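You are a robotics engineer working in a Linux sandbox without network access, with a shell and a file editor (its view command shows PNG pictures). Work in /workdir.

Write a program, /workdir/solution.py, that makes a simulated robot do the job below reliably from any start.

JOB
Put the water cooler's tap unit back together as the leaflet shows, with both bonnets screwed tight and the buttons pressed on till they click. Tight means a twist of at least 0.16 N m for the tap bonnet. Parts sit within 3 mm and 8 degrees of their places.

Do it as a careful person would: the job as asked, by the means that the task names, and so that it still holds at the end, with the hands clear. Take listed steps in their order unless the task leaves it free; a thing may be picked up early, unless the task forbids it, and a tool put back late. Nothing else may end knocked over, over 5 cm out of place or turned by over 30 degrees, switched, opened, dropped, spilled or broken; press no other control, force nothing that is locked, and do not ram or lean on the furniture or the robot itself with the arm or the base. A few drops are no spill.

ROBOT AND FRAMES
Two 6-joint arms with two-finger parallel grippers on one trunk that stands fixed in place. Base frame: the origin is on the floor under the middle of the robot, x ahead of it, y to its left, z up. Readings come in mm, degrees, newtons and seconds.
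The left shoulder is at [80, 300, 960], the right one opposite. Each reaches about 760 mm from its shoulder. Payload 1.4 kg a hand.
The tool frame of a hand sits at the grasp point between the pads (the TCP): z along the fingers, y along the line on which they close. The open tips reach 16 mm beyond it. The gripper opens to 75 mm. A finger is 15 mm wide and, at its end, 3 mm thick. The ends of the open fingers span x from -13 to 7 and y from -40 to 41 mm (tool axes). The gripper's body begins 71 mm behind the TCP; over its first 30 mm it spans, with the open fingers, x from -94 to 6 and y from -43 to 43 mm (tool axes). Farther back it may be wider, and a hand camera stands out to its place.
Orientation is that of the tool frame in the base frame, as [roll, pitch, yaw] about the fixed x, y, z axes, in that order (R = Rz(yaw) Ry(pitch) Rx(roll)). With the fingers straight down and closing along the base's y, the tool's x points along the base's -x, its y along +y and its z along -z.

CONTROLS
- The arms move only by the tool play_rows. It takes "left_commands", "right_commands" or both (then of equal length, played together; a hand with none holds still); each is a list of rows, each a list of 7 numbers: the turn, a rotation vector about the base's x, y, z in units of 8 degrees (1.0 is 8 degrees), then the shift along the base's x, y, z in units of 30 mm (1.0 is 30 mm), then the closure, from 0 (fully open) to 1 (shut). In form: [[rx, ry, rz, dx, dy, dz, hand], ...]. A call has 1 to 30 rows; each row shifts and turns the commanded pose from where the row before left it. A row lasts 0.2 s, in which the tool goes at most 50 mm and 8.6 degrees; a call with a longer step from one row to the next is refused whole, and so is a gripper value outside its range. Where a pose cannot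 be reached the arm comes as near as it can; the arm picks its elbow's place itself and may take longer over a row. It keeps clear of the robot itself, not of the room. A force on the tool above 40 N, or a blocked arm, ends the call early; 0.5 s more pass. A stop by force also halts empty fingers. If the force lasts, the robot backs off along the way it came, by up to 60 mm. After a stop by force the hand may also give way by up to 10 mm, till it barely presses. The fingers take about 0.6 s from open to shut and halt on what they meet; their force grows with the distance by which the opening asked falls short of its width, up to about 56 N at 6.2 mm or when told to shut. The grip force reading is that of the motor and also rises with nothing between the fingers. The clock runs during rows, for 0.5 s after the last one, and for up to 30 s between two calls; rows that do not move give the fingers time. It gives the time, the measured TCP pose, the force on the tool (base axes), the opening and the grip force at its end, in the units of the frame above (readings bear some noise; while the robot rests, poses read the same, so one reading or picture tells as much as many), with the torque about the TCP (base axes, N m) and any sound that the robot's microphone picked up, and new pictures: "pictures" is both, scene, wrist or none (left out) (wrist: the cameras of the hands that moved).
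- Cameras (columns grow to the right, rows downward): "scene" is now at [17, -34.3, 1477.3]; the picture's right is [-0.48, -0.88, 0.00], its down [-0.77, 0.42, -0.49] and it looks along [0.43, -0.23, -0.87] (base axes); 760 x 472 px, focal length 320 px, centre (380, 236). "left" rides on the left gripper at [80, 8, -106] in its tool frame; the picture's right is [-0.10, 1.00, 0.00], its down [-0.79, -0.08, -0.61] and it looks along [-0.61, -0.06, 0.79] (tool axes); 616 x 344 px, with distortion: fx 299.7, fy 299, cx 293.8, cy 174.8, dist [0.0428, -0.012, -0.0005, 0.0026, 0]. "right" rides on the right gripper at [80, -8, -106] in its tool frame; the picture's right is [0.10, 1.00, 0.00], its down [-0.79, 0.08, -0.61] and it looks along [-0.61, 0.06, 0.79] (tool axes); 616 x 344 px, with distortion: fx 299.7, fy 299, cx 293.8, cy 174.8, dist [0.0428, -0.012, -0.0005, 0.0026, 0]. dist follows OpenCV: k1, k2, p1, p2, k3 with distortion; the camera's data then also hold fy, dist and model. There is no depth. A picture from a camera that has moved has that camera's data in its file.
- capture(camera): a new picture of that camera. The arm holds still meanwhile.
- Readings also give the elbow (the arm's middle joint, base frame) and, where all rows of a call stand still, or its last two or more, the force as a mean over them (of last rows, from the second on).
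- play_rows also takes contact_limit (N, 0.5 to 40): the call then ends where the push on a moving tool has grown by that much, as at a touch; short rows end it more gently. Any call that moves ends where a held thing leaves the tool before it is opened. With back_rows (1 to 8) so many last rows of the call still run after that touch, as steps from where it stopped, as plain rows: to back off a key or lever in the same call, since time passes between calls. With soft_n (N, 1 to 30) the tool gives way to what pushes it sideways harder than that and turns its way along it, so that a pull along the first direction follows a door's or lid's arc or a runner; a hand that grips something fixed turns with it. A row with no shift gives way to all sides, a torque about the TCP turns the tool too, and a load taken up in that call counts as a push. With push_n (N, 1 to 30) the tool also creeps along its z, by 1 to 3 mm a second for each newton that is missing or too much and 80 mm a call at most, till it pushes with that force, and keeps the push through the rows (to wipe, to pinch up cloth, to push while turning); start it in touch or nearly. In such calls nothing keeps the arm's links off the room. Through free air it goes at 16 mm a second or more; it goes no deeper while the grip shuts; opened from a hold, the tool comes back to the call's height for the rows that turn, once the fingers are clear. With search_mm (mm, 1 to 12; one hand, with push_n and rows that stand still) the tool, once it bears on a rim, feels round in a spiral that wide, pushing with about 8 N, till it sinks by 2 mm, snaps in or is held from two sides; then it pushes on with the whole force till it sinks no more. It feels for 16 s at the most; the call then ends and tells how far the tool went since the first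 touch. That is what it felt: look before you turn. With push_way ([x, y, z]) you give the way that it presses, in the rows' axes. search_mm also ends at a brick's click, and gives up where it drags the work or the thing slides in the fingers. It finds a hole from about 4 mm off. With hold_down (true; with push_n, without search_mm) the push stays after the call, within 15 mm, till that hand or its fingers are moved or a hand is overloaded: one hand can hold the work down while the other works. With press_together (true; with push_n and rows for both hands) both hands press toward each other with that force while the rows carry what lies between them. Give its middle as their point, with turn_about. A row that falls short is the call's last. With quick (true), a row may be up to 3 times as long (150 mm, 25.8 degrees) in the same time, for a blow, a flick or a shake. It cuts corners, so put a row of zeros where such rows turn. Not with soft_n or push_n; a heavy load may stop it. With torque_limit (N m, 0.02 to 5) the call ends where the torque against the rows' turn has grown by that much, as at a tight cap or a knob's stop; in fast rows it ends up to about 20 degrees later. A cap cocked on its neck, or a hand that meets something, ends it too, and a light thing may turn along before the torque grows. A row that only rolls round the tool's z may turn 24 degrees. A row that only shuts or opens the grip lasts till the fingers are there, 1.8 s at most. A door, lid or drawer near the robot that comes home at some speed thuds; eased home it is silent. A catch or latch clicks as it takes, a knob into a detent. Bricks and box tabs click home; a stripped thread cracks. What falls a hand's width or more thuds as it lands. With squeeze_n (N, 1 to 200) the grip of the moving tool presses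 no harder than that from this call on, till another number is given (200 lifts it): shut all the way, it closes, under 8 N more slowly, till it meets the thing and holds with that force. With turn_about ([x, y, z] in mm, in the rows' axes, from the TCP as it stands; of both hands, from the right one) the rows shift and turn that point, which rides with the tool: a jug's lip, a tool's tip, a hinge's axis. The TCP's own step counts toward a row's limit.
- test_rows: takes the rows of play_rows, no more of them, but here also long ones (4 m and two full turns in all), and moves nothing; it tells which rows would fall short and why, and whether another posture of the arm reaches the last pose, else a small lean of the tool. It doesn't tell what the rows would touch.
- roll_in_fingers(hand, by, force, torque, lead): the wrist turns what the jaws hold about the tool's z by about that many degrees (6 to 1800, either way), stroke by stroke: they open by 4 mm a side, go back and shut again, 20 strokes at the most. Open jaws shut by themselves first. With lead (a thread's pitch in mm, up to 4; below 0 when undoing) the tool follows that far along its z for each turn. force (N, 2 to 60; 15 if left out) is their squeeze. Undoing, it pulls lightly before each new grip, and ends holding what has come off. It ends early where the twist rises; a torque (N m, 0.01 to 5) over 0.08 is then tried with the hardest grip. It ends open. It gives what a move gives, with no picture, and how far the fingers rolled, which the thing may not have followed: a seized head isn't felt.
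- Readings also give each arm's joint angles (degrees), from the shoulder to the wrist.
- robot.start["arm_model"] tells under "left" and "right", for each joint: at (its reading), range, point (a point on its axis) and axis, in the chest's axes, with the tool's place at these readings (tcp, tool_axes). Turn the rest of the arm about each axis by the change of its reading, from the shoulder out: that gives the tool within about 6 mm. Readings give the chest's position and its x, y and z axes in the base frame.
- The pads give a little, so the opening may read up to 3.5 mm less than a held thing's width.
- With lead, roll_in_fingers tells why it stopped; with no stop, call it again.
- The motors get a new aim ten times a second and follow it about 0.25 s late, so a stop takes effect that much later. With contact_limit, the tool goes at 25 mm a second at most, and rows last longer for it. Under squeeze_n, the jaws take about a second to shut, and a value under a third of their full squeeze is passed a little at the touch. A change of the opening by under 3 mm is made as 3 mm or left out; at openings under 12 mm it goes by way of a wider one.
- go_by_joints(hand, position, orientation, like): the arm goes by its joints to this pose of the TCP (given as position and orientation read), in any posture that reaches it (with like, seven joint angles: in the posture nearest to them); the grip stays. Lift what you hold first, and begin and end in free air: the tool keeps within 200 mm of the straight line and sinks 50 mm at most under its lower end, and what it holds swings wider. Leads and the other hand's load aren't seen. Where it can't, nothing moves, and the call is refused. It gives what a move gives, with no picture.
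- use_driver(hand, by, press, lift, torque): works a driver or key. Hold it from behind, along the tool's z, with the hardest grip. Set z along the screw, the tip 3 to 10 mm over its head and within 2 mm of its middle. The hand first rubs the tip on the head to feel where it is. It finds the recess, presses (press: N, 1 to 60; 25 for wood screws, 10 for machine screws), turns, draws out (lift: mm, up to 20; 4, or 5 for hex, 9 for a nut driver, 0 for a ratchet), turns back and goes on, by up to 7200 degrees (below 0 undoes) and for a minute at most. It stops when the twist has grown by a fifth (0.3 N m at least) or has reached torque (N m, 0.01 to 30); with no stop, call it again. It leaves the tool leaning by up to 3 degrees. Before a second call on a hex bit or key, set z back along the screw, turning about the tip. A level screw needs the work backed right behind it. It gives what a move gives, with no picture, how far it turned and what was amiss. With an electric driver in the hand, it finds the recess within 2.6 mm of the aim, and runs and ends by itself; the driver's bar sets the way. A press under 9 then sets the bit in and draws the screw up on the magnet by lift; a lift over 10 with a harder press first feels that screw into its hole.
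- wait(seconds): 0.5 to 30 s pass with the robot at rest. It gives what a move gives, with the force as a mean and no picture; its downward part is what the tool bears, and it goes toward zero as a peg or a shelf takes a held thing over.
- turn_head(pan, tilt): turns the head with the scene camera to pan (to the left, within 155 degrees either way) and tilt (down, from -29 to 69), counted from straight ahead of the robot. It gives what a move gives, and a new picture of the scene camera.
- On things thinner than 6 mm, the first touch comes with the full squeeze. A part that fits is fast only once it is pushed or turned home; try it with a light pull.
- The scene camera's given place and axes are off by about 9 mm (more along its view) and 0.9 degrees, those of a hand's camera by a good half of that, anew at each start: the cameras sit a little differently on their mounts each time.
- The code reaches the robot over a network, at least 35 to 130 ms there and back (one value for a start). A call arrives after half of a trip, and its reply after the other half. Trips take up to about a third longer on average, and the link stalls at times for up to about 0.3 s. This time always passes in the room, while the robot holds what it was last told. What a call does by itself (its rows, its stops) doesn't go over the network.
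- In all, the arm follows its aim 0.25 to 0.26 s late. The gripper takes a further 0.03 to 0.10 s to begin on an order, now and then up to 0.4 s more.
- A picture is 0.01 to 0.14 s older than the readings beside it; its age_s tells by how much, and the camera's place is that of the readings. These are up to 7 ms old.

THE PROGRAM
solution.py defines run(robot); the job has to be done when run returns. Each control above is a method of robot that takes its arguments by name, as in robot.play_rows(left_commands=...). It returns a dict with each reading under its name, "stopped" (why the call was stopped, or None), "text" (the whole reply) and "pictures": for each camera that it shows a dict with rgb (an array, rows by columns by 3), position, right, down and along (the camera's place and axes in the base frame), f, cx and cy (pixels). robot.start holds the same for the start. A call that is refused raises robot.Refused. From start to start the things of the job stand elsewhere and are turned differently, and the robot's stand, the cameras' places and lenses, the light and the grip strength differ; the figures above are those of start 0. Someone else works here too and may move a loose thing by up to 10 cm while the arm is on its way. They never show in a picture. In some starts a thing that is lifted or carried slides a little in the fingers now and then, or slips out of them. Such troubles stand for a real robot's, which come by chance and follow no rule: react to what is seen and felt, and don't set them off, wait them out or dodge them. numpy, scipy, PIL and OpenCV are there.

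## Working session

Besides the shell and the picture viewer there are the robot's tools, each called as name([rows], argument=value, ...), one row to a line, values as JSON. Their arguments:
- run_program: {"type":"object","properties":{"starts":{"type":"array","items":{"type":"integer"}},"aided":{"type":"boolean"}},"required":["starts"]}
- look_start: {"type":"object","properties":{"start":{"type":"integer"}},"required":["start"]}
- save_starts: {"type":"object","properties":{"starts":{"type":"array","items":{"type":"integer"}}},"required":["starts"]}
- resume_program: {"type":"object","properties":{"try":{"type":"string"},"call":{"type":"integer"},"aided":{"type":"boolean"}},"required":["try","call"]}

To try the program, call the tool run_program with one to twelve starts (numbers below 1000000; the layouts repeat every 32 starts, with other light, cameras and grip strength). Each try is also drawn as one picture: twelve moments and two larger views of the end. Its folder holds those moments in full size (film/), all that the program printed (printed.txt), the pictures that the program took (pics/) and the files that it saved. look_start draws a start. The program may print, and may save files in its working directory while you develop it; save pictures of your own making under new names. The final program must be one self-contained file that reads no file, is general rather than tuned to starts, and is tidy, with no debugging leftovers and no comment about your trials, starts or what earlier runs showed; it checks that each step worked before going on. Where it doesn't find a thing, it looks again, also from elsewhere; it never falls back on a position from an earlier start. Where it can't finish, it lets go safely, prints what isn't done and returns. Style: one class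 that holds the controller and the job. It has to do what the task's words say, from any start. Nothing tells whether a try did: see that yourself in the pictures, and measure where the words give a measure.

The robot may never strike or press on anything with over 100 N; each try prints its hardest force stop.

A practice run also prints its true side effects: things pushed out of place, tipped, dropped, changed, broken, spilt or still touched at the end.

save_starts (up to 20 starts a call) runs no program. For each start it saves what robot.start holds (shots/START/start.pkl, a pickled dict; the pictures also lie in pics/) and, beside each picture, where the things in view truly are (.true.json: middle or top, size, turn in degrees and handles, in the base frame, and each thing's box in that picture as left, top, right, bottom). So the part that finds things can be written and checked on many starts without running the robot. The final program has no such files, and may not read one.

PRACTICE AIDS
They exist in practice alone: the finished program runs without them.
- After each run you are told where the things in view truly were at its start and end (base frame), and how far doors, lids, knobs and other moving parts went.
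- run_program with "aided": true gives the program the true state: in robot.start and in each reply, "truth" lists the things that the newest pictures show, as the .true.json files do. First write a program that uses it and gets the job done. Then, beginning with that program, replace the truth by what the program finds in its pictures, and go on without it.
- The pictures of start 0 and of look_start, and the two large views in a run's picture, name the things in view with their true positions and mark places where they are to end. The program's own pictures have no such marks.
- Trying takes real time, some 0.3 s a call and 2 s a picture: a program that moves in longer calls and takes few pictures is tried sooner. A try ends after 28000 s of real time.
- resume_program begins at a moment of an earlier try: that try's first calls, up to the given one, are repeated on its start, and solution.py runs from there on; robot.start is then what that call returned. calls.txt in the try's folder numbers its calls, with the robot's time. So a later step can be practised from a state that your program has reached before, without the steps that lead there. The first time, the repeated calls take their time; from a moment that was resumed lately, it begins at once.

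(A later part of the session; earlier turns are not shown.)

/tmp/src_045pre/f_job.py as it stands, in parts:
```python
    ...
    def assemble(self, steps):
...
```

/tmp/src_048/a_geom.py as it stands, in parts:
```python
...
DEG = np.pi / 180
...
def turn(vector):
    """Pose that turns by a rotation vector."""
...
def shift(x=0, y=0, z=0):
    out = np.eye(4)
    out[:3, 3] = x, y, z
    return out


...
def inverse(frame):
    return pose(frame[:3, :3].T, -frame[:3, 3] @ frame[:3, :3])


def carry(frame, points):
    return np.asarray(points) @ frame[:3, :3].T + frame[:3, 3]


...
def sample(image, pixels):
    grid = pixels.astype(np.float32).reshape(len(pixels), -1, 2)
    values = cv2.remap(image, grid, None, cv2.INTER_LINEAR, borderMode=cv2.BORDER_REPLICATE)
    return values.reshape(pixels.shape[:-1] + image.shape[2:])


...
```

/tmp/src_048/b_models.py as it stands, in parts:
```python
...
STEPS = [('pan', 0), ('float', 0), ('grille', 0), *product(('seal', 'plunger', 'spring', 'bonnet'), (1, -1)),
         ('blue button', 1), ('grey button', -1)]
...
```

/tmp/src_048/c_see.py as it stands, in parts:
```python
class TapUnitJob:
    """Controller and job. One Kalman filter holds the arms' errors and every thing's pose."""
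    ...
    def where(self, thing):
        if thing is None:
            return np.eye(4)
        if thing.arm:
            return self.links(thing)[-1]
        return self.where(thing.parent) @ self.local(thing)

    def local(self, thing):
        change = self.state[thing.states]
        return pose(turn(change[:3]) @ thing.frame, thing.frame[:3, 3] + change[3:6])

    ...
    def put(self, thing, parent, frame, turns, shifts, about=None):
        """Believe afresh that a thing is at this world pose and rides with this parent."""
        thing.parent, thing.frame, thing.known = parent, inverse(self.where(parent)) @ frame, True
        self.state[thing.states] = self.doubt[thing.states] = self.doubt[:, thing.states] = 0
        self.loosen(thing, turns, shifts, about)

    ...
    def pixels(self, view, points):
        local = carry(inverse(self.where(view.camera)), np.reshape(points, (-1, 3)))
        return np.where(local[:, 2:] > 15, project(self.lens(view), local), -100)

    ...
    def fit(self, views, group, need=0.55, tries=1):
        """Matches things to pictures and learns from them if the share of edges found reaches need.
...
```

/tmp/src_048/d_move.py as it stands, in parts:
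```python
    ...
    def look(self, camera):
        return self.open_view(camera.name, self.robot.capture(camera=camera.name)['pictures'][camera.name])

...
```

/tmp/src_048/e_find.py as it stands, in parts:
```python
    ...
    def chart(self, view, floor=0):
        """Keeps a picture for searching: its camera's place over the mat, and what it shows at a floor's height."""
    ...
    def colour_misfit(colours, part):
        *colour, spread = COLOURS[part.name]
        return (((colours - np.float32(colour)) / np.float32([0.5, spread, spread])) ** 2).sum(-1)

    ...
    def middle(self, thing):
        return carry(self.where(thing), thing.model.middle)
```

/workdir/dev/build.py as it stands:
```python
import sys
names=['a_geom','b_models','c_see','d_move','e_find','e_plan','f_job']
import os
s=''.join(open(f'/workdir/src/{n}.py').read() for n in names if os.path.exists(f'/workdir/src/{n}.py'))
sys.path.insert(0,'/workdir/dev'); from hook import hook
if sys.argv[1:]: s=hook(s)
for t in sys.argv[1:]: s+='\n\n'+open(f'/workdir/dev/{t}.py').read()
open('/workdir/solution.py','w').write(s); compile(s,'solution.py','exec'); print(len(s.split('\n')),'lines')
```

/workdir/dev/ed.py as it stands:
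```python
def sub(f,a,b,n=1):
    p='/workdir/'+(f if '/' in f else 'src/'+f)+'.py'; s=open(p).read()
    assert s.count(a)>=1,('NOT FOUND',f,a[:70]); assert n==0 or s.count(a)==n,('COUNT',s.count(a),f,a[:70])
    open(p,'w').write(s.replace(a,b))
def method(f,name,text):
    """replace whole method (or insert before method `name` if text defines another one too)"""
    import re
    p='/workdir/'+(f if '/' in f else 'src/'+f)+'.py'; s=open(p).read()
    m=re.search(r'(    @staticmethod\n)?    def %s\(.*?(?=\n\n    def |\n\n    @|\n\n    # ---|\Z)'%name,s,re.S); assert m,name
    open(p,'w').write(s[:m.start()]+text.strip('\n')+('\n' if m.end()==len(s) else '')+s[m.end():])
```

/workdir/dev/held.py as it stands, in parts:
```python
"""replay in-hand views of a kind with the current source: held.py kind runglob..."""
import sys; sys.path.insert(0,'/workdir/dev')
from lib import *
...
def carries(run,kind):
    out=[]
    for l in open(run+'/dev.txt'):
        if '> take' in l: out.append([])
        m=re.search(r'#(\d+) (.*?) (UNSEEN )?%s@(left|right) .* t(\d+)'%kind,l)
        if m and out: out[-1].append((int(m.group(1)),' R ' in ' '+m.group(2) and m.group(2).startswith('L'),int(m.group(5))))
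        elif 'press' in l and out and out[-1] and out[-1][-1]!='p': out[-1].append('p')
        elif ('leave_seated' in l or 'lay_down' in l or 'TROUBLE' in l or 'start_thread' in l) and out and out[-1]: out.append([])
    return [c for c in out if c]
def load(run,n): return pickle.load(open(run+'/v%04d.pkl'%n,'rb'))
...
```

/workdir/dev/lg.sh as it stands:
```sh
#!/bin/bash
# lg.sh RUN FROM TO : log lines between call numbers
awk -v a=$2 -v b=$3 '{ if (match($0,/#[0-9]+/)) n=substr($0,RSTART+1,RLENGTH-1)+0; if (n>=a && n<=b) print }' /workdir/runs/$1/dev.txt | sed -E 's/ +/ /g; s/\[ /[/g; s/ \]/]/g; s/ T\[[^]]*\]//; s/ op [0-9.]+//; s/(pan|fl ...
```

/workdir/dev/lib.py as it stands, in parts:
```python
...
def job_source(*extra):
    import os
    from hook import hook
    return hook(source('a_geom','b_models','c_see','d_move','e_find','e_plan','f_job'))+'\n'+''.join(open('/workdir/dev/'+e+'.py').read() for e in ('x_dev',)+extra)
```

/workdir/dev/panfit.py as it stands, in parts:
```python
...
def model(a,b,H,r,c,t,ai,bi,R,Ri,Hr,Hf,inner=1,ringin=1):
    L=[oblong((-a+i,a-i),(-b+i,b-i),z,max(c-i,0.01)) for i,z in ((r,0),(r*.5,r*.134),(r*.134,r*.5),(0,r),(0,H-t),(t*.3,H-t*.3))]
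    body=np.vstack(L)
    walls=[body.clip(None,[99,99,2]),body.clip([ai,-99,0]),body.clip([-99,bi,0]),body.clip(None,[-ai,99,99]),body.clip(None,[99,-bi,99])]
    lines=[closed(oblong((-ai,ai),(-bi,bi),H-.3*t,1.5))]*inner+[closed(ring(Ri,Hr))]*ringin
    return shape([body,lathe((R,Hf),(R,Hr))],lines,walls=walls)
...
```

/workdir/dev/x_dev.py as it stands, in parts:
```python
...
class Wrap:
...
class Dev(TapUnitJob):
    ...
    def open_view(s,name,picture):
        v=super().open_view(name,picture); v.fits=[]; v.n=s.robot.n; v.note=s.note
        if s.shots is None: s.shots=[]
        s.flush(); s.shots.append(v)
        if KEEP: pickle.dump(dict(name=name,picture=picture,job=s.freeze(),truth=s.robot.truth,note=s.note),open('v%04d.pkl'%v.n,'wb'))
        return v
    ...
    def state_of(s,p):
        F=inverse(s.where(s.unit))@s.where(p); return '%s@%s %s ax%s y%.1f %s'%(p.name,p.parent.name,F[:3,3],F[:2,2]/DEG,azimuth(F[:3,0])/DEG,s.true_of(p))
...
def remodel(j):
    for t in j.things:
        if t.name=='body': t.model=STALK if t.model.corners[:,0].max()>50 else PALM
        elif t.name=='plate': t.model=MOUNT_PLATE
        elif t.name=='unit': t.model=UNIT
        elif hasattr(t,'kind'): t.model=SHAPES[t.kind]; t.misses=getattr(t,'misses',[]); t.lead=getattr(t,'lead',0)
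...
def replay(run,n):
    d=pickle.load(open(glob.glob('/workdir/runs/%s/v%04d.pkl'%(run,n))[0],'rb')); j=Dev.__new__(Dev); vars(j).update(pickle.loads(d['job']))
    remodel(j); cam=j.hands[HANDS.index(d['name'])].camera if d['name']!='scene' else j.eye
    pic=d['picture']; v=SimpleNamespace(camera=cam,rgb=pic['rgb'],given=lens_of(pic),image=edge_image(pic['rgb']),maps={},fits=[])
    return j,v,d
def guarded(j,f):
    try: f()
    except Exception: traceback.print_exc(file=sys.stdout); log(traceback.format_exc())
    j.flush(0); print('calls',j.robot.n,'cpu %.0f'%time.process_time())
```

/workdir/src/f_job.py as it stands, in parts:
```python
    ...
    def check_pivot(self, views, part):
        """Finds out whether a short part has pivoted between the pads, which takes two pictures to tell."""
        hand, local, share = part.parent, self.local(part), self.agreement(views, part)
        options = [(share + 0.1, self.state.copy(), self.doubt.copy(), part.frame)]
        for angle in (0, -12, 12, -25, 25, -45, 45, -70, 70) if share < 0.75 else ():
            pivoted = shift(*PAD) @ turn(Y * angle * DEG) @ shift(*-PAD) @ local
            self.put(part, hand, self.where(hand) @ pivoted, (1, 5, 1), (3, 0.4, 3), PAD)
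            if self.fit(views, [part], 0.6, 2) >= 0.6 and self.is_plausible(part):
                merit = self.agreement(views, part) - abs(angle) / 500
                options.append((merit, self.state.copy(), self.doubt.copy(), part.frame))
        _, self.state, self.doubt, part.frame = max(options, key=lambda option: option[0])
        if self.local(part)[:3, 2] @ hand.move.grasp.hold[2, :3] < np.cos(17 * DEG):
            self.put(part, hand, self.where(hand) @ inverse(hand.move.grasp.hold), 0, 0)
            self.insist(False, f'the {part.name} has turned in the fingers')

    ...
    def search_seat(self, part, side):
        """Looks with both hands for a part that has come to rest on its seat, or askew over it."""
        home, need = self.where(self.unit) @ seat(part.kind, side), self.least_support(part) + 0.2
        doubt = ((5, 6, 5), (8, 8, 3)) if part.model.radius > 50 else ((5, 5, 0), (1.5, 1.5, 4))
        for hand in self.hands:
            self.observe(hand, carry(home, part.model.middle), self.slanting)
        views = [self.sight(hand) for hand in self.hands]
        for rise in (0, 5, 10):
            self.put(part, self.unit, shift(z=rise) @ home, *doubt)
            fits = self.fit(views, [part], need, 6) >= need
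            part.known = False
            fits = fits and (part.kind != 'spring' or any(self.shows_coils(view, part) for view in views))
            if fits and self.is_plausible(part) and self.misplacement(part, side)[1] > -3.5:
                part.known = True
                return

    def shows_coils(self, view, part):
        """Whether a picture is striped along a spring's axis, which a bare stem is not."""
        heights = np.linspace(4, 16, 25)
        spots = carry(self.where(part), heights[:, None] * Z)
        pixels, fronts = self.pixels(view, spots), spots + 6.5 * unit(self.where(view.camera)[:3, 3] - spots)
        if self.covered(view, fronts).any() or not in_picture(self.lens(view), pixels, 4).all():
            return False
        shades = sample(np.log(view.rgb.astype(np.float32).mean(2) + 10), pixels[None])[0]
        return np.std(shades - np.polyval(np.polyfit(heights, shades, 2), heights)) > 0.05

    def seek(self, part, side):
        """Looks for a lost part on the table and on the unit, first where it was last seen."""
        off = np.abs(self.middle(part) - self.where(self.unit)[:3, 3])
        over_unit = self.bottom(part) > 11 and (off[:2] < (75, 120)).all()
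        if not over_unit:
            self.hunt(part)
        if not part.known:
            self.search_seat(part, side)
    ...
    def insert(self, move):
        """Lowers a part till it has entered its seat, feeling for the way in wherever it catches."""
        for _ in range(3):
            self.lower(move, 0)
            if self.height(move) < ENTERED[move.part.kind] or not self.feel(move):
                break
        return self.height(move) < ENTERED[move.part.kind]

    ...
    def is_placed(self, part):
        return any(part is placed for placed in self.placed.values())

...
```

```bash
cd /workdir; export OMP_NUM_THREADS=1 OPENBLAS_NUM_THREADS=1; (python3 dev/held.py spring '04[2-8]_*' 038_start20 > /tmp/h1.txt 2>&1 &) ; (python3 dev/held.py button '04[4-8]_*';  python3 dev/held.py float '04[4-8]_*' 040_start21) > /tmp/h2.txt 2>&1; sleep 20; wc -l /tmp/h1.txt /tmp/h2.txt; grep -h '[!UE]' /tmp/h1.txt | cut -c1-200; echo; grep -h '[!UE]' /tmp/h2.txt | cut -c1-200; pgrep -f held.py
```

```text
  48 /tmp/h1.txt
  52 /tmp/h2.txt
 100 total
042_start100 456 1/0 1/1 =0/0 =1/0 =1/1 =1/0 =12/4! 7s
042_start50 666 1/0 1/2 =0/1 =1/1 =10/5! 3s
042_start50 722 1/1 1/1 =0/1 =1/1 TURNED/4 4s
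042_start55 621 2/1 1/2 =1/2 =1/2 =1/2 U=4/3 4s
044_start27 905 1/1 0/1 =1/1 =1/1 =1/1 =17/2! 4s
044_start51 3581 91/90 0/179! =1/179! =3/180! =3/179! =3/179! =3/180! =2/178! 9s
045_start62 766 0/0 2/0 =0/2 =1/2 =2/2 =1/4 =1/4 TURNED/6 7s
045_start83 887 90/0! 0/90! =1/90! =2/90! =2/90! =6/89! =7/89! =6/89! =6/89! =7/88! =7/88! =7/88! =7/88! =7/88! =7/88! =7/88! =7/88! =7/88! =7/88! =7/88! =7/88! =8/88! =8/88! =8/88! =8/88! =7/88! 45s
045_start83 1102 89/0! 1/88! =2/88! =3/88! =4/89! =4/89! =4/89! =5/88! =4/88! =5/88! =5/88! =8/94! TURNED/94 23s
045_start83 1293 91/1! 1/90! TURNED/90 2s
047_start329 596 2/1 1/2 =1/2 TURNED/5 4s
048_start416 607 1/0 1/2 =2/1 =1/1 TURNED/3 4s
048_start416 670 2/0 1/3 =0/3 TURNED/5 2s
048_start419 574 0/1 1/0 =1/0 =4/1 =9/1! 6s
048_start420 453 1/0 0/2 =1/1 TURNED/4 3s
048_start424 420 2/0 1/1 =0/2 =1/2 TURNED/5 3s
038_start20 817 1/0 2/2 =0/1 =1/0 =11/2! 5s

044_start61 1337 90/88 1/178! =1/178! =3/177! =2/178! =4/177! =2/178! =2/176! =2/176! =3/175! =1/177! =1/177! =2/177! =2/175! =2/176! =1/176! =2/175! =2/176! =3/175! =1/176! =1/176! =2/176! =2/175! =2
044_start61 1562 91/88 1/177! =1/178! =6/179! =6/179! =5/179! =5/179! =5/180! =5/179! =5/179! =5/179! =5/179! =5/179! =4/180! =4/180! =4/180! =4/180! =5/179! =5/179! =3/179! =3/179! =4/179! =4/180! =4
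044_start61 1763 91/88 1/178! =1/179! =4/176! =4/176! =3/176! =3/177! =4/176! =4/176! =4/176! =3/176! =3/176! =3/176! =6/174! =5/175! =4/176! U=4/176! =2/176! =3/175! =2/175! =2/176! =3/174! =3/175! =
040_start21 149 0/0 13/13 =13/13 =9/13 =8/13! 3s
```

```bash
cd /workdir; python3 - <<'E'
s=open('dev/held.py').read()
s=s.replace("        elif 'press' in l","        elif 'HOME' in l and out and out[-1] and out[-1][-1]!='p' and (len(out[-1])<2 or out[-1][-2]!='p'): out[-1].insert(-1,'p')\n        elif 'press' in l")
open('dev/held.py','w').write(s)
E
export OMP_NUM_THREADS=1 OPENBLAS_NUM_THREADS=1; (python3 dev/held.py spring '04[0-4]_*' > /tmp/h1.txt 2>&1 &) ; python3 dev/held.py spring '04[5-8]_*' '038_*' > /tmp/h2.txt 2>&1; sleep 10; wc -l /tmp/h1.txt /tmp/h2.txt; grep -h '[!UE]' /tmp/h1.txt | cut -c1-200; echo; grep -h '[!UE]' /tmp/h2.txt | cut -c1-200; pgrep -f held.py
```

```text
  25 /tmp/h1.txt
  35 /tmp/h2.txt
  60 total
040_start19 854 0/1 0/0 =0/1 =15/2! =15/1! =16/2! =1/1 P =6/7 5s
044_start51 3581 91/90 0/179! =1/179! =3/180! =3/179! =3/179! =3/180! P =2/178! 6s

045_start83 887 90/0! 0/90! =1/90! =2/90! =2/90! =6/89! =7/89! P =6/89! =6/89! =7/88! =7/88! =7/88! =7/88! P =7/88! =7/88! =7/88! =7/88! =7/88! =7/88! P =7/88! =7/88! =7/88! =4/88! =4/88! =4/88! P =3/
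045_start83 1102 89/0! 1/88! =2/88! P =3/88! =4/89! P =4/89! =4/89! =5/88! =5/88! =5/88! =6/88! P =8/94! TURNED/94 16s
045_start83 1293 91/1! 1/90! TURNED/90 2s
048_start420 496 0/0 0/0 =1/0 =1/1 P =1/0 =1/0 P U=1/2 2s
```

```bash
cd /workdir; export OMP_NUM_THREADS=1 OPENBLAS_NUM_THREADS=1; cat > /tmp/hm.py <<'E'
import sys; sys.path.insert(0,'/workdir/dev')
import lib
js=lib.job_source
lib.job_source=lambda *a: js(*a).replace("        _, self.state, self.doubt, part.frame = max(options, key=lambda option: option[0])\n","        _, self.state, self.doubt, part.frame = max(options, key=lambda option: option[0])\n        if _>share+.1: print('   share %.2f -> %.2f pivot %.0f'%(share,_,np.degrees(np.arccos(local[:3,2]@self.local(part)[:3,2]))))\n")
exec(open('/workdir/dev/held.py').read())
E
(python3 /tmp/hm.py spring '040_*' '048_*' '038_*' | grep -A1 share > /tmp/h1.txt 2>&1 &) ; python3 /tmp/hm.py seal 038_start14 038_start20 040_start19 040_start21 040_start22 042_start50 047_start329 048_start429 | grep -A1 share | cut -c1-150; sleep 30; cat /tmp/h1.txt
```

```text
   share 0.67 -> 0.78 pivot 2
038_start20 491 1/1 U0/2 =7/8 =6/7 P =7/7 5s
--
   share 0.63 -> 0.85 pivot 11
040_start19 579 97/87! 2/9! =11/12 =11/11 =11/11 =11/11 =11/11 P =9/9 5s
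--
   share 0.35 -> 0.90 pivot 14
042_start50 206 1/1 1/1 =0/0 =1/0 P U=2/13! U=13/13 =14/15 =14/15 =14/15 =14/15 P =16/16 =16/16 =16/17 =16/17 =17/17 =17/17 P =18/18 =18/18 =19/20 =19
--
   share 0.28 -> 0.90 pivot 41
048_start429 404 0/1 12/12 =13/13 =13/14 P =20/22 =26/26 P U=22/65! TURNED/65 5s
```

```bash
cd /workdir; export OMP_NUM_THREADS=1 OPENBLAS_NUM_THREADS=1; while pgrep -f hm.py >/dev/null; do sleep 3; done; cat /tmp/h1.txt; grep -n "spring@" runs/040_start19/dev.txt | sed -n 1,30p | cut -c1-170 | grep '#8[5-9]'
```

```text
   share 0.69 -> 0.85 pivot 15
   share 0.66 -> 0.83 pivot 15
040_start19 854 0/1 0/0 =0/1 =15/2! =15/1! =16/2! =1/1 P =6/7 6s
--
   share 0.57 -> 0.69 pivot 2
048_start417 610 0/0 0/0 =2/0 =4/2 P =5/2 4s
--
   share 0.53 -> 0.71 pivot 1
048_start424 475 1/1 1/2 =0/2 =1/2 P =3/2 4s
--
   share 0.61 -> 0.85 pivot 0
038_start16 463 2/0 0/2 =1/3 =1/2 =1/2 P =1/3 4s
384:  #854 L un99 sp94  spring@left [ -73.2 -147.4   40.9] ax[ 0.3 -0.1] y-60.5 d[-0.1  0.9  0.4] t1
386:  #857 L un88 sp94  spring@left [  0.6  50.4 253. ] ax[-0.2  0.2] y-50.1 d[ 0.9  0.4 -0.4] t0
387:  #862 L un82 pl93 sp92 R un78 pl86 sp62  spring@left [  0.1  50.3 234.6] ax[0.  0.1] y-49.9 d[1.4 0.3 0.2] t1
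389:  #866 L un84 pl91 sp86 R un76 pl90 sp42  spring@left [ -0.2  49.7 232.7] ax[-0.5 -0.9] y-51.0 d[1.1 0.5 0.3] t2
391:  #872 L un84 pl88 sp81 R un80 pl78 sp73  spring@left [ -0.5  50.  234.6] ax[-0.2 -0.6] y-48.6 d[ 0.8 -0.1  0.2] t1
393:  #877 L un85 pl86 sp86 R un78 pl82 sp67  spring@left [ -0.4  50.  233.1] ax[ 0.1 -0.6] y-47.3 d[ 1.  -0.1  0.7] t2
395:  #882 L un85 pl93 sp94 R un80 pl84 sp80  spring@left [ -0.   50.6 233. ] ax[ 0.3 -0.5] y-45.9 d[0.4 0.6 0.6] t1
404:  #893 L un86 pl30 sp62 R un79 pl83 sp58  spring@left [ -1.   49.5 193.4] ax[ 4.2 -4.4] y-46.8 d[ 0.1 -0.2 -0.1] t7
407:  #897 L un85 pl94 sp66 R un78 pl73 sp72  spring@unit [ -0.2  51.5 192.3] ax[ 0.4 -1.2] y0.0 d[0.5 0.3 0.9] t0
```

```bash
cd /workdir; cat dev/x_e6.py; python3 - <<'E'
import sys; sys.path.insert(0,'dev')
from ed import *
sub('f_job',"options = [(share + 0.1,","options = [(share + 0.2,")
sub('f_job','''                part.known = True
                return

    def shows_coils''','''                part.known = True
                return
        if part.kind == 'seal':
            self.search_rim(views, part, carry(home, 19 * Z))

    def search_rim(self, views, part, middle):
        """Looks for a part that lies across a tap's mouth, and from then on treats it as a loose one."""
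        def believe(yaw, tilt):
            frame = shift(*middle) @ turn(Z * yaw * DEG) @ turn(Y * tilt * DEG) @ shift(*-part.model.middle)
            self.put(part, self.mat, frame, 12, 2, carry(inverse(self.where(self.mat)), middle))
            return self.fit(views, [part], 0.7, 3)

        before = self.state.copy(), self.doubt.copy()
        supports = {}
        for angles in product(range(0, 360, 45), (35, 70, 110)):
            supports[angles] = believe(*angles)
            self.state, self.doubt = before[0].copy(), before[1].copy()
        part.known = believe(*max(supports, key=supports.get)) >= 0.7

    def shows_coils''')
E
cat > /tmp/rim.py <<'E'
import sys; sys.path.insert(0,'/workdir/dev')
from lib import *
exec(job_source())
import re
LOG[0]=open('/dev/null','w')
def test(run,n,side):
    j,v,d=replay(run,n-1); D=[pickle.load(open('/workdir/runs/%s/v%04d.pkl'%(run,m),'rb')) for m in (n-1,n)]
    j.shots=[]; j.robot=SimpleNamespace(n=0,truth=D[1]['truth']); j.report_fit=lambda *a:None
    pics={d['name']:d['picture'] for d in D}
    if len(pics)<2 or 'scene' in pics: return
    j.look=lambda camera:TapUnitJob.open_view(j,camera.name,pics[camera.name]); j.observe=lambda *a,**k:True
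    part=[p for p in j.parts if p.kind=='seal' and not j.is_placed(p)][0]; part.known=False
    F=[]; fit=j.fit
    def f(views,group,need=.55,tries=1):
        r=fit(views,group,need,tries)
        if group[0] is part: F.append(r)
        return r
    j.fit=f; t=time.time()
    TapUnitJob.search_seat(j,part,side)
    cols=[]
    for v in [j.look(h.camera) for h in j.hands]:
        j.chart(v); cols.append(j.colour_misfit(sample(v.colours,j.pixels(v,j.middle(part))[None])[0][0],part))
    print(run,n,part.known,np.round(sorted(F)[::-1][:5],2).tolist(),j.state_of(part),'tilt %.0f'%np.degrees(np.arccos(j.where(part)[2,2])),np.round(cols),'%.0fs'%(time.time()-t),flush=True)
import glob
L=open('/workdir/runs/048_start429/dev.txt').read()
for n in [int(n) for n in re.findall(r'> hunt #(\d+)',L)][:5]: test('048_start429',n,-1)
for run in sorted(glob.glob('/workdir/runs/04[58]_*'))[:7]:
    if not glob.glob(run+'/v*.pkl'): continue
    L=open(run+'/dev.txt').read()
    for n in re.findall(r'#(\d+) L .* R .* seal@unit',L)[:1]:
        test(run.split('/')[-1],int(n),-1)
E
export OMP_NUM_THREADS=1 OPENBLAS_NUM_THREADS=1; python3 /tmp/rim.py
```

```text
KEEP=True
def run(robot):
    j=thaw(robot,'042_start100','blue1')
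    guarded(j,lambda: j.assemble(STEPS[-2:]))
048_start429 489 True [0.76, 0.76, 0.73, 0.72, 0.7] seal@mat [ 10.3 -44.1 188.9] ax[-40.9 -33.4] y44.7 d[ 0.9 -0.5 -0.4] t112 tilt 113 [1. 1.] 6s
048_start429 582 True [0.85, 0.85, 0.84, 0.75, 0.62] seal@mat [ 10.9 -43.8 188.1] ax[-40.3 -34.7] y4.9 d[ 1.6 -0.4 -1. ] t112 tilt 112 [1. 0.] 5s
048_start429 686 True [0.9, 0.9, 0.87, 0.84, 0.64] seal@mat [ 10.6 -43.7 188.3] ax[-40.2 -34.9] y45.0 d[ 1.4 -0.4 -0.8] t112 tilt 112 [1. 0.] 5s
048_start429 785 True [0.84, 0.84, 0.82, 0.8, 0.62] seal@mat [ 10.9 -43.6 188.3] ax[-40.6 -34.4] y4.7 d[ 1.5 -0.1 -0.8] t112 tilt 112 [1. 0.] 5s
048_start429 881 True [0.9, 0.9, 0.88, 0.86, 0.85] seal@mat [ 10.7 -43.9 188.3] ax[-40.4 -34.4] y5.0 d[ 1.4 -0.5 -0.8] t112 tilt 112 [1. 0.] 5s
045_start59 349 False [0.55, 0.55, 0.53, 0.52, 0.5] seal@mat [  7.3 -59.3 181.3] ax[-38.1  38. ] y135.0 d[  -0.5 -104.1    8. ] t0 tilt 70 [22. 52.] 5s
045_start62 385 False [0.63, 0.63, 0.59, 0.58, 0.52] seal@mat [ -0.1 -45.8 176.1] ax[  0.  -32.9] y-89.9 d[   0.4 -104.1    8. ] t0 tilt 35 [25. 25.] 5s
045_start83 597 True [1.0, 0.74, 0.74, 0.7, 0.6] seal@mat [ -1.2 -53.1 185.8] ax[41.1 31.8] y-135.7 d[  7.1 -99.    4.2] t0 tilt 115 [27. 29.] 4s
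048_start416 412 True [0.93, 0.75, 0.75, 0.63, 0.61] seal@mat [ -2.2 -54.6 176.4] ax[21.8  0.2] y42.4 d[   2.5 -107.5    9.4] t0 tilt 22 [22. 33.] 6s
048_start417 360 False [0.76, 0.55, 0.55, 0.52, 0.49] seal@mat [-10.3 -52.1 181.3] ax[53.8  0.1] y0.1 d[   0.4 -104.1    8. ] t0 tilt 70 [23. 29.] 6s
048_start419 334 False [0.85, 0.84, 0.84, 0.55, 0.55] seal@mat [ -4.5 -56.6 176.1] ax[23.2 23.2] y45.0 d[   0.4 -104.2    8. ] t0 tilt 35 [26. 29.] 5s
```

```bash
cd /workdir; python3 - <<'E'
import sys; sys.path.insert(0,'dev')
from ed import *
method('f_job','search_rim','''    def search_rim(self, views, part, middle):
        """Looks for a part that lies across a tap's mouth, and from then on treats it as a loose one."""
        def believe(angles, need=np.inf):
            axes = turn(Z * angles[0] * DEG) @ turn(Y * angles[1] * DEG)
            self.put(part, self.mat, shift(*middle) @ axes @ shift(*-part.model.middle), 12, 2,
                     carry(inverse(self.where(self.mat)), middle))
            return self.fit(views, [part], need, 3)

        colours = np.array([sample(self.chart(view).colours, self.pixels(view, middle)[None])[0, 0] for view in views])
        if self.colour_misfit(colours, part).min() < 6:
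            part.known = believe(max(product(range(0, 360, 45), (35, 70, 110)), key=believe), 0.7) >= 0.7
''')
E
export OMP_NUM_THREADS=1 OPENBLAS_NUM_THREADS=1; python3 /tmp/rim.py | cut -c1-150
cat > dev/x_e7.py <<'E'
KEEP=True
def run(robot):
    d=pickle.load(open('/workdir/runs/048_start429/v0485.pkl','rb')); j=Dev.__new__(Dev); j.robot=Wrap(robot,485); vars(j).update(pickle.loads(d['job']))
    j.reply=robot.start; remodel(j); j.random=np.random.default_rng(1)
    for p in j.parts:
        if p.kind=='seal' and not j.is_placed(p): p.known=False
    guarded(j,lambda: j.assemble(STEPS[4:7]))
E
python3 dev/build.py x_dev x_e7; grep -n '^48[3-6]' runs/048_start429/calls.txt | cut -c1-150
```

```text
048_start429 489 True [0.76, 0.76, 0.73, 0.72, 0.7] seal@mat [ 10.3 -44.1 188.9] ax[-40.9 -33.4] y44.7 d[ 0.9 -0.5 -0.4] t112 tilt 113 [1. 1.] 6s
048_start429 582 True [0.85, 0.85, 0.84, 0.75, 0.62] seal@mat [ 10.9 -43.8 188.1] ax[-40.3 -34.7] y4.9 d[ 1.6 -0.4 -1. ] t112 tilt 112 [1. 0.] 6s
048_start429 686 True [0.9, 0.9, 0.87, 0.84, 0.64] seal@mat [ 10.6 -43.7 188.3] ax[-40.2 -34.9] y45.0 d[ 1.4 -0.4 -0.8] t112 tilt 112 [1. 0.] 6s
048_start429 785 True [0.84, 0.84, 0.82, 0.8, 0.62] seal@mat [ 10.9 -43.6 188.3] ax[-40.6 -34.4] y4.7 d[ 1.5 -0.1 -0.8] t112 tilt 112 [1. 0.] 6s
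048_start429 881 True [0.9, 0.9, 0.88, 0.86, 0.85] seal@mat [ 10.7 -43.9 188.3] ax[-40.4 -34.4] y5.0 d[ 1.4 -0.5 -0.8] t112 tilt 112 [1. 0.] 6s
045_start59 349 False [0.39, -1.0, -1.0] seal@unit [  0.  -52.1 176. ] ax[0. 0.] y0.0 d[  -0.5 -104.1    9.9] t0 tilt 0 [25. 54.] 2s
045_start62 385 False [0.52, 0.28, -1.0] seal@unit [ -0.  -52.1 176. ] ax[0. 0.] y-0.0 d[   0.4 -104.1    9.9] t0 tilt 0 [26. 26.] 2s
045_start83 597 False [1.0, 0.56, -1.0] seal@unit [ -0. -52. 176.] ax[0. 0.] y0.0 d[   0.5 -104.     9.9] t0 tilt 0 [24. 29.] 1s
048_start416 412 False [0.93, 0.61, -1.0] seal@unit [ -0.  -52.2 176. ] ax[0. 0.] y0.0 d[   0.5 -105.2    9.9] t0 tilt 0 [23. 33.] 1s
048_start417 360 False [0.76, 0.33, -1.0] seal@unit [ -0.1 -52.1 176. ] ax[0. 0.] y0.0 d[   0.4 -104.1    9.9] t0 tilt 0 [25. 27.] 1s
048_start419 334 False [0.85, 0.84, 0.84] seal@unit [ -1.5 -50.9 156.9] ax[0.7 1.5] y-0.0 d[  -0.9 -102.6   -9.2] t0 tilt 2 [20. 30.] 1s
2479 lines
483:483 920.0 s play_rows
484:484 920.4 s capture
485:485 921.3 s capture
486:486 924.0 s play_rows
```

resume_program(try="048_start429", call=485, aided=true)

```text
start 429: the program ran to its end; ended at 1339 s after 253 calls; force stops 0; side effects: none; picture: runs/049_start429/film.png
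truly, at the start (base frame, mm): tap seal middle [294.0, 161.0, 751.0], turned 107.0 degrees; tap plunger middle [340.0, 359.0, 766.0], turned -87.0 degrees; tap spring middle [313.0, 201.0, 748.0], turned 58.0 degrees; tap seal middle [384.0, -110.0, 751.0], turned -95.0 degrees; tap plunger middle [319.0, -293.0, 766.0], turned 20.0 degrees; tap spring middle [331.0, -203.0, 748.0], turned -22.0 degrees; drip pan middle [231.0, 274.0, 752.0], turned -85.0 degrees; drip float middle [331.0, -118.0, 752.0], turned 54.0 degrees; drip grille middle [235.0, -75.0, 755.0], turned -90.0 degrees; tap bonnet middle [270.0, 89.0, 757.0], turned -161.0 degrees; blue tap button middle [412.0, 292.0, 748.0], turned -41.0 degrees; tap bonnet middle [507.0, -367.0, 757.0], turned 96.0 degrees; grey tap button middle [265.0, -206.0, 748.0], turned -19.0 degrees; cooler tap unit middle [410.0, 30.0, 829.0], turned -90.0 degrees; tap unit leaflet middle [594.0, 30.0, 973.0], turned -90.0 degrees; cup tube middle [258.0, -465.0, 805.0], turned -90.0 degrees
truly, at the end (base frame, mm): tap plunger middle [393.0, -22.0, 943.0], turned 158.0 degrees; tap seal middle [393.0, -22.0, 917.0], turned 33.0 degrees; tap plunger middle [393.0, 82.0, 943.0], turned 62.0 degrees; tap spring middle [331.0, -203.0, 748.0], turned -22.0 degrees; drip pan middle [393.0, 30.0, 764.0], turned -90.0 degrees; drip grille middle [393.0, 30.0, 775.0], turned -90.0 degrees; tap bonnet middle [270.0, 89.0, 757.0], turned -161.0 degrees; blue tap button middle [412.0, 292.0, 748.0], turned -41.0 degrees; tap bonnet middle [507.0, -367.0, 757.0], turned 96.0 degrees; grey tap button middle [265.0, -206.0, 748.0], turned -19.0 degrees; cup tube middle [258.0, -465.0, 805.0], turned -90.0 degrees; cup tube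 middle [402.0, -465.0, 805.0], turned -90.0 degrees; yellow plug middle [239.0, 527.0, 745.0], turned -90.0 degrees; yellow plug middle [239.0, 623.0, 745.0], turned -90.0 degrees; yellow lead middle [118.0, 575.0, 743.0]; green plug middle [236.0, 687.0, 745.0], turned -90.0 degrees
Trouble: the seal has moved
Trouble: the seal has moved
The tap unit is assembled.
calls 738 cpu 50
```

```bash
cd /workdir; bash dev/lg.sh 049_start429 0 700 170 | grep -v 'nudge\|settle' | head -70
```

```text
 CHECKPOINT seal-1 call 485 t 921.3 cpu 1
 > search_seat #485
 PLAN seal None left grasp 15 lean 115 rating 15.8 to [-100. 270.9 9.1] [-0. -1. 0.] 12s
 > take #491
 #495 L un93 se81 se81 se61 @mat [10.1 -44. 188.7] ax[-40.6 -34.] y40.3 d[0.8 -0.5 -0.4] t112
 #498 L un92 se79 se80 se61 @mat [10.1 -44. 188.7] ax[-40.7 -34.] y40.1 d[0.8 -0.4 -0.4] t112
 #502 L un89 se69 se70 se77 se56 @mat [10.2 -43.8 188.6] ax[-40.7 -34.2] y40.3 d[0.9 -0.4 -0.5] t112
 #509 L un93 se86 @left [9.1 -42. 237.2] ax[-41.8 -33.4] y14.7 d[0.6 -1.4 -0.7] t113
 > lay_down #509
 #512 L un71 un86 se90 @left [-86.6 269.3 48.] ax[-1.5 -57.3] y7.9 d[-0.6 -1.6 -4.] t92
 #514 L un83 se91 @left [-87.5 268.1 19.6] ax[-1.2 -57.3] y-0.4 d[-1.2 -1.8 -3.4] t92
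 #519 L un86 se92 se93 se59 @mat [-92.7 273.7 9.] ax[-2.3 -57.2] y-91.4 d[-1.5 3.7 0.] t91
 PLAN seal None left grasp 10 lean 65 rating 16.5 to [-167.7 132.3 9.1] [0.7 0.7 0.] 2s
 > take #521
 #524 L un91 se71 se91 se91 se84 @mat [-93.3 269.1 9.] ax[-2.2 -57.3] y-90.9 d[-0.4 -0.2 0.] t91
 #526 L un99 se95 se95 se84 @mat [-93.4 269.3 9.] ax[-2. -57.3] y-90.9 d[-0.5 -0. 0.] t91
 #528 L un99 se79 se82 se70 @mat [-93.3 269.4 9.] ax[-2. -57.3] y-90.9 d[-0.4 0. 0.] t91
 #537 L un98 se53 se67 @left [-88.3 263.8 60.7] ax[-2.2 -57.2] y-72.1 d[1.1 0.5 1.] t92
 > lay_down #537
 #539 L un82 se79 @left [-158.4 134.3 48.] ax[41.9 39.1] y7.0 d[-0.9 0.8 0.1] t93
 #541 L un81 se80 @left [-159.4 134.9 19.3] ax[41.9 39.1] y-58.3 d[-0.2 0.7 0.3] t94
 #548 L un71 un90 se96 se94 se90 @mat [-168.5 133.1 9.1] ax[40.6 40.4] y45.4 d[-0.2 1.8 0.1] t91
 PLAN seal -1 left grasp 7 lean 53 rating 16.1 to [-0. -52.1 166.] [0. 0. 1.] 1s
 > take #549
 #552 L un87 se83 se78 se77 @mat [-168.1 133. 9.1] ax[40.6 40.4] y45.5 d[-0.2 2. 0.1] t91
 #554 L un99 se09 se46 se13 se12 UNSEEN @mat [-168.2 133.3 9.1] ax[40.6 40.4] y45.5 d[-40.2 -40.2 0.1] t91
 TROUBLE #554 the seal has moved
 PLAN seal -1 left grasp 7 lean 53 rating 11.3 to [0. -52.1 166.] [0. 0. 1.] 1s
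 > take #555
 #558 L un87 se11 se94 se94 se89 @mat [-128.2 173.4 9.1] ax[36.1 44.5] y45.5 d[-0.9 0.7 0.1] t91
 TROUBLE #558 the seal has moved
 PLAN seal -1 left grasp 7 lean 53 rating 18.2 to [0. -52.1 166.] [0. 0. 1.] 1s
 > take #559
 #562 L un83 se71 se71 se71 se70 @mat [-128. 173.7 9.1] ax[36.1 44.5] y45.5 d[-0.7 1.1 0.1] t91
 #564 L un96 se72 se69 se77 se71 @mat [-128. 173.5 9.1] ax[36.2 44.4] y45.5 d[-0.8 0.8 0.1] t91
 #567 L un99 se73 se72 se71 se67 @mat [-128.3 173.5 9.] ax[36.2 44.4] y45.5 d[-1. 0.8 0.] t91
 #573 L un86 se62 se76 @left [-121.9 180.4 52.5] ax[36.6 44.] y-121.8 d[-1.4 0.6 -4.] t88
 > mate #573
 #577 L un72 un83 se76 @left [-5. -48.1 192.5] ax[1.3 -1.4] y-40.4 d[2.4 -1.3 1.4] t3
 #582 L un80 se60 se82 se82 se83 se80 se68 se56 se38 se48 se18 se43 R un72 un87 se52 se61 se61 se67 se64 se84 se45 se36 se29 se52 se33 @left [-0.5 -54. 186.9] ax[-1.3 -0.
 #587 L un83 se70 se69 se66 se65 se68 se65 se66 se35 se64 se18 se43 R un85 se56 se69 se69 se71 se67 se74 se37 se41 se56 se56 se41 @left [2.4 -51.5 179.7] ax[-0.4 -0.9] y-
 #590 L un78 se82 R un81 se67 @left [0.8 -52.8 182.4] ax[0.4 0.5] y-38.1 d[1.4 0.3 0.3] t5
 #595 L un81 se81 R un87 se67 @left [0.8 -53.2 182.5] ax[-0.1 0.] y-39.3 d[1.4 -0.2 0.4] t5
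 #600 L un83 se81 R un84 se73 @left [0.5 -52.9 182.] ax[-0.1 -0.2] y-39.5 d[1.1 0.1 0.9] t4
 press 6 h 1.7 F[2.3 -2. 2.1] 
 press 10 h -3.1 F[1.2 -2.3 8.1] 
 #613 L un85 se98 R un86 se91 @left [-0. -52. 167.5] ax[1.3 -1.6] y-39.5 d[0.7 -0.3 0.4] t1
 HOME seal behind [0.1 0.1] above [1.4 1.2] 
 > leave_seated #613
 #617 L un89 se92 R un87 se99 @unit [0.3 -52.6 166.4] ax[-0. 0.5] y0.0 d[0.8 -0.5 0.2] t0
 INSTALLED seal -1
 CHECKPOINT plunger1 call 617 t 1158.4 cpu 38
 PLAN plunger 1 left grasp 6 lean 48 rating 23.7 to [0. 52.1 177.] [0. 0. 1.] 1s
 > take #620
 #624 L un99 pl86 @mat [-75.3 -323.2 0.] ax[0. 0.] y-0.0 d[-0.3 -0.1 0.5] t0
 #629 L un99 pl92 @mat [-75.8 -323.4 0.1] ax[0. 0.] y-0.1 d[-0.8 -0.3 0.5] t0
 #631 L un99 pl87 @mat [-75.8 -323.4 0.1] ax[0. 0.] y-0.1 d[-0.9 -0.3 0.5] t0
 #641 L un99 pl87 @left [-80.2 -315.2 46.1] ax[-0.2 0.4] y-70.5 d[-0.3 -0.9 0.6] t0
 > mate #641
 #644 L un88 pl84 @left [-0.6 47.1 214.] ax[0.4 0.6] y-30.6 d[2.1 -0.7 -0.6] t1
 #649 L un84 pl97 R un84 pl98 @left [-0.2 51.7 192.] ax[0.2 0.2] y-30.0 d[1.4 -0.2 0.4] t0
 #659 L un89 pl92 R un82 pl98 @left [1.1 51.6 192.] ax[-0.1 0.1] y-30.1 d[1.6 -0.4 0.4] t0
 #663 L un88 pl92 R un88 pl98 @left [0.5 52.1 191.6] ax[0.1 0.1] y-29.6 d[1.1 0.2 0.1] t0
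 press 6 h -1.9 F[-0.2 0.4 5.3] 
 #676 L un86 pl91 R un84 pl96 @left [1.2 51.3 177.1] ax[1.6 -0.] y-28.2 d[1.5 -0.7 -0.4] t1
 HOME plunger behind [1.2 1.4] above [0.1 0.1] 
 > leave_seated #676
 #680 L un91 pl90 R un84 pl99 @unit [0.7 51.6 177.] ax[0.4 0.] y-0.0 d[1.5 -0.4 0.5] t0
 INSTALLED plunger 1
 CHECKPOINT plunger-1 call 680 t 1248.3 cpu 44
```

```bash
cd /workdir; export OMP_NUM_THREADS=1 OPENBLAS_NUM_THREADS=1; python3 dev/build.py; awk 'length>120' solution.py | head; python3 -m pyflakes solution.py 2>&1 | head; cat dev/smoke.py | head -30; python3 dev/smoke.py 031_start71 2>&1 | tail -5; rm -rf /tmp/src_050; cp -r src /tmp/src_050; cp solution.py /tmp/solution_050.py
```

```text
2323 lines
python3.13: No module named pyflakes
import sys,resource
sys.path.insert(0,'/workdir/dev'); from lib import *
exec(job_source())
def log(*a): print(*a)
run=sys.argv[1]; N=[int(f[-8:-4]) for f in sorted(glob.glob('/workdir/runs/%s/v*.pkl'%run))][5:14]; V=[]
for n in N:
    j,v,d=replay(run,n); j.fit([v],[j.unit,j.mat],.5); V.append(j.chart(v))
for p in j.parts:
    f=j.locate(V,p,RESTS[p.kind][:1])
    if f: j.lay(p,f[0][1],3,1.5)
print(resource.getrusage(0).ru_maxrss/1e3,'MB',time.process_time())
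locate 9 plunger [(2.6, [472.0, -153.0, 766.0]), (1.6, [421.0, -279.0, 766.0])]
locate 9 grey button [(2.5, [424.0, -279.0, 748.0]), (0.8, [449.0, 371.0, 748.0])]
locate 9 spring [(2.8, [381.0, -350.0, 749.0]), (2.0, [308.0, 2.0, 749.0])]
locate 9 spring [(2.0, [308.0, 2.0, 749.0]), (0.5, [162.0, 369.0, 749.0])]
351.0 MB 9.948147337
```

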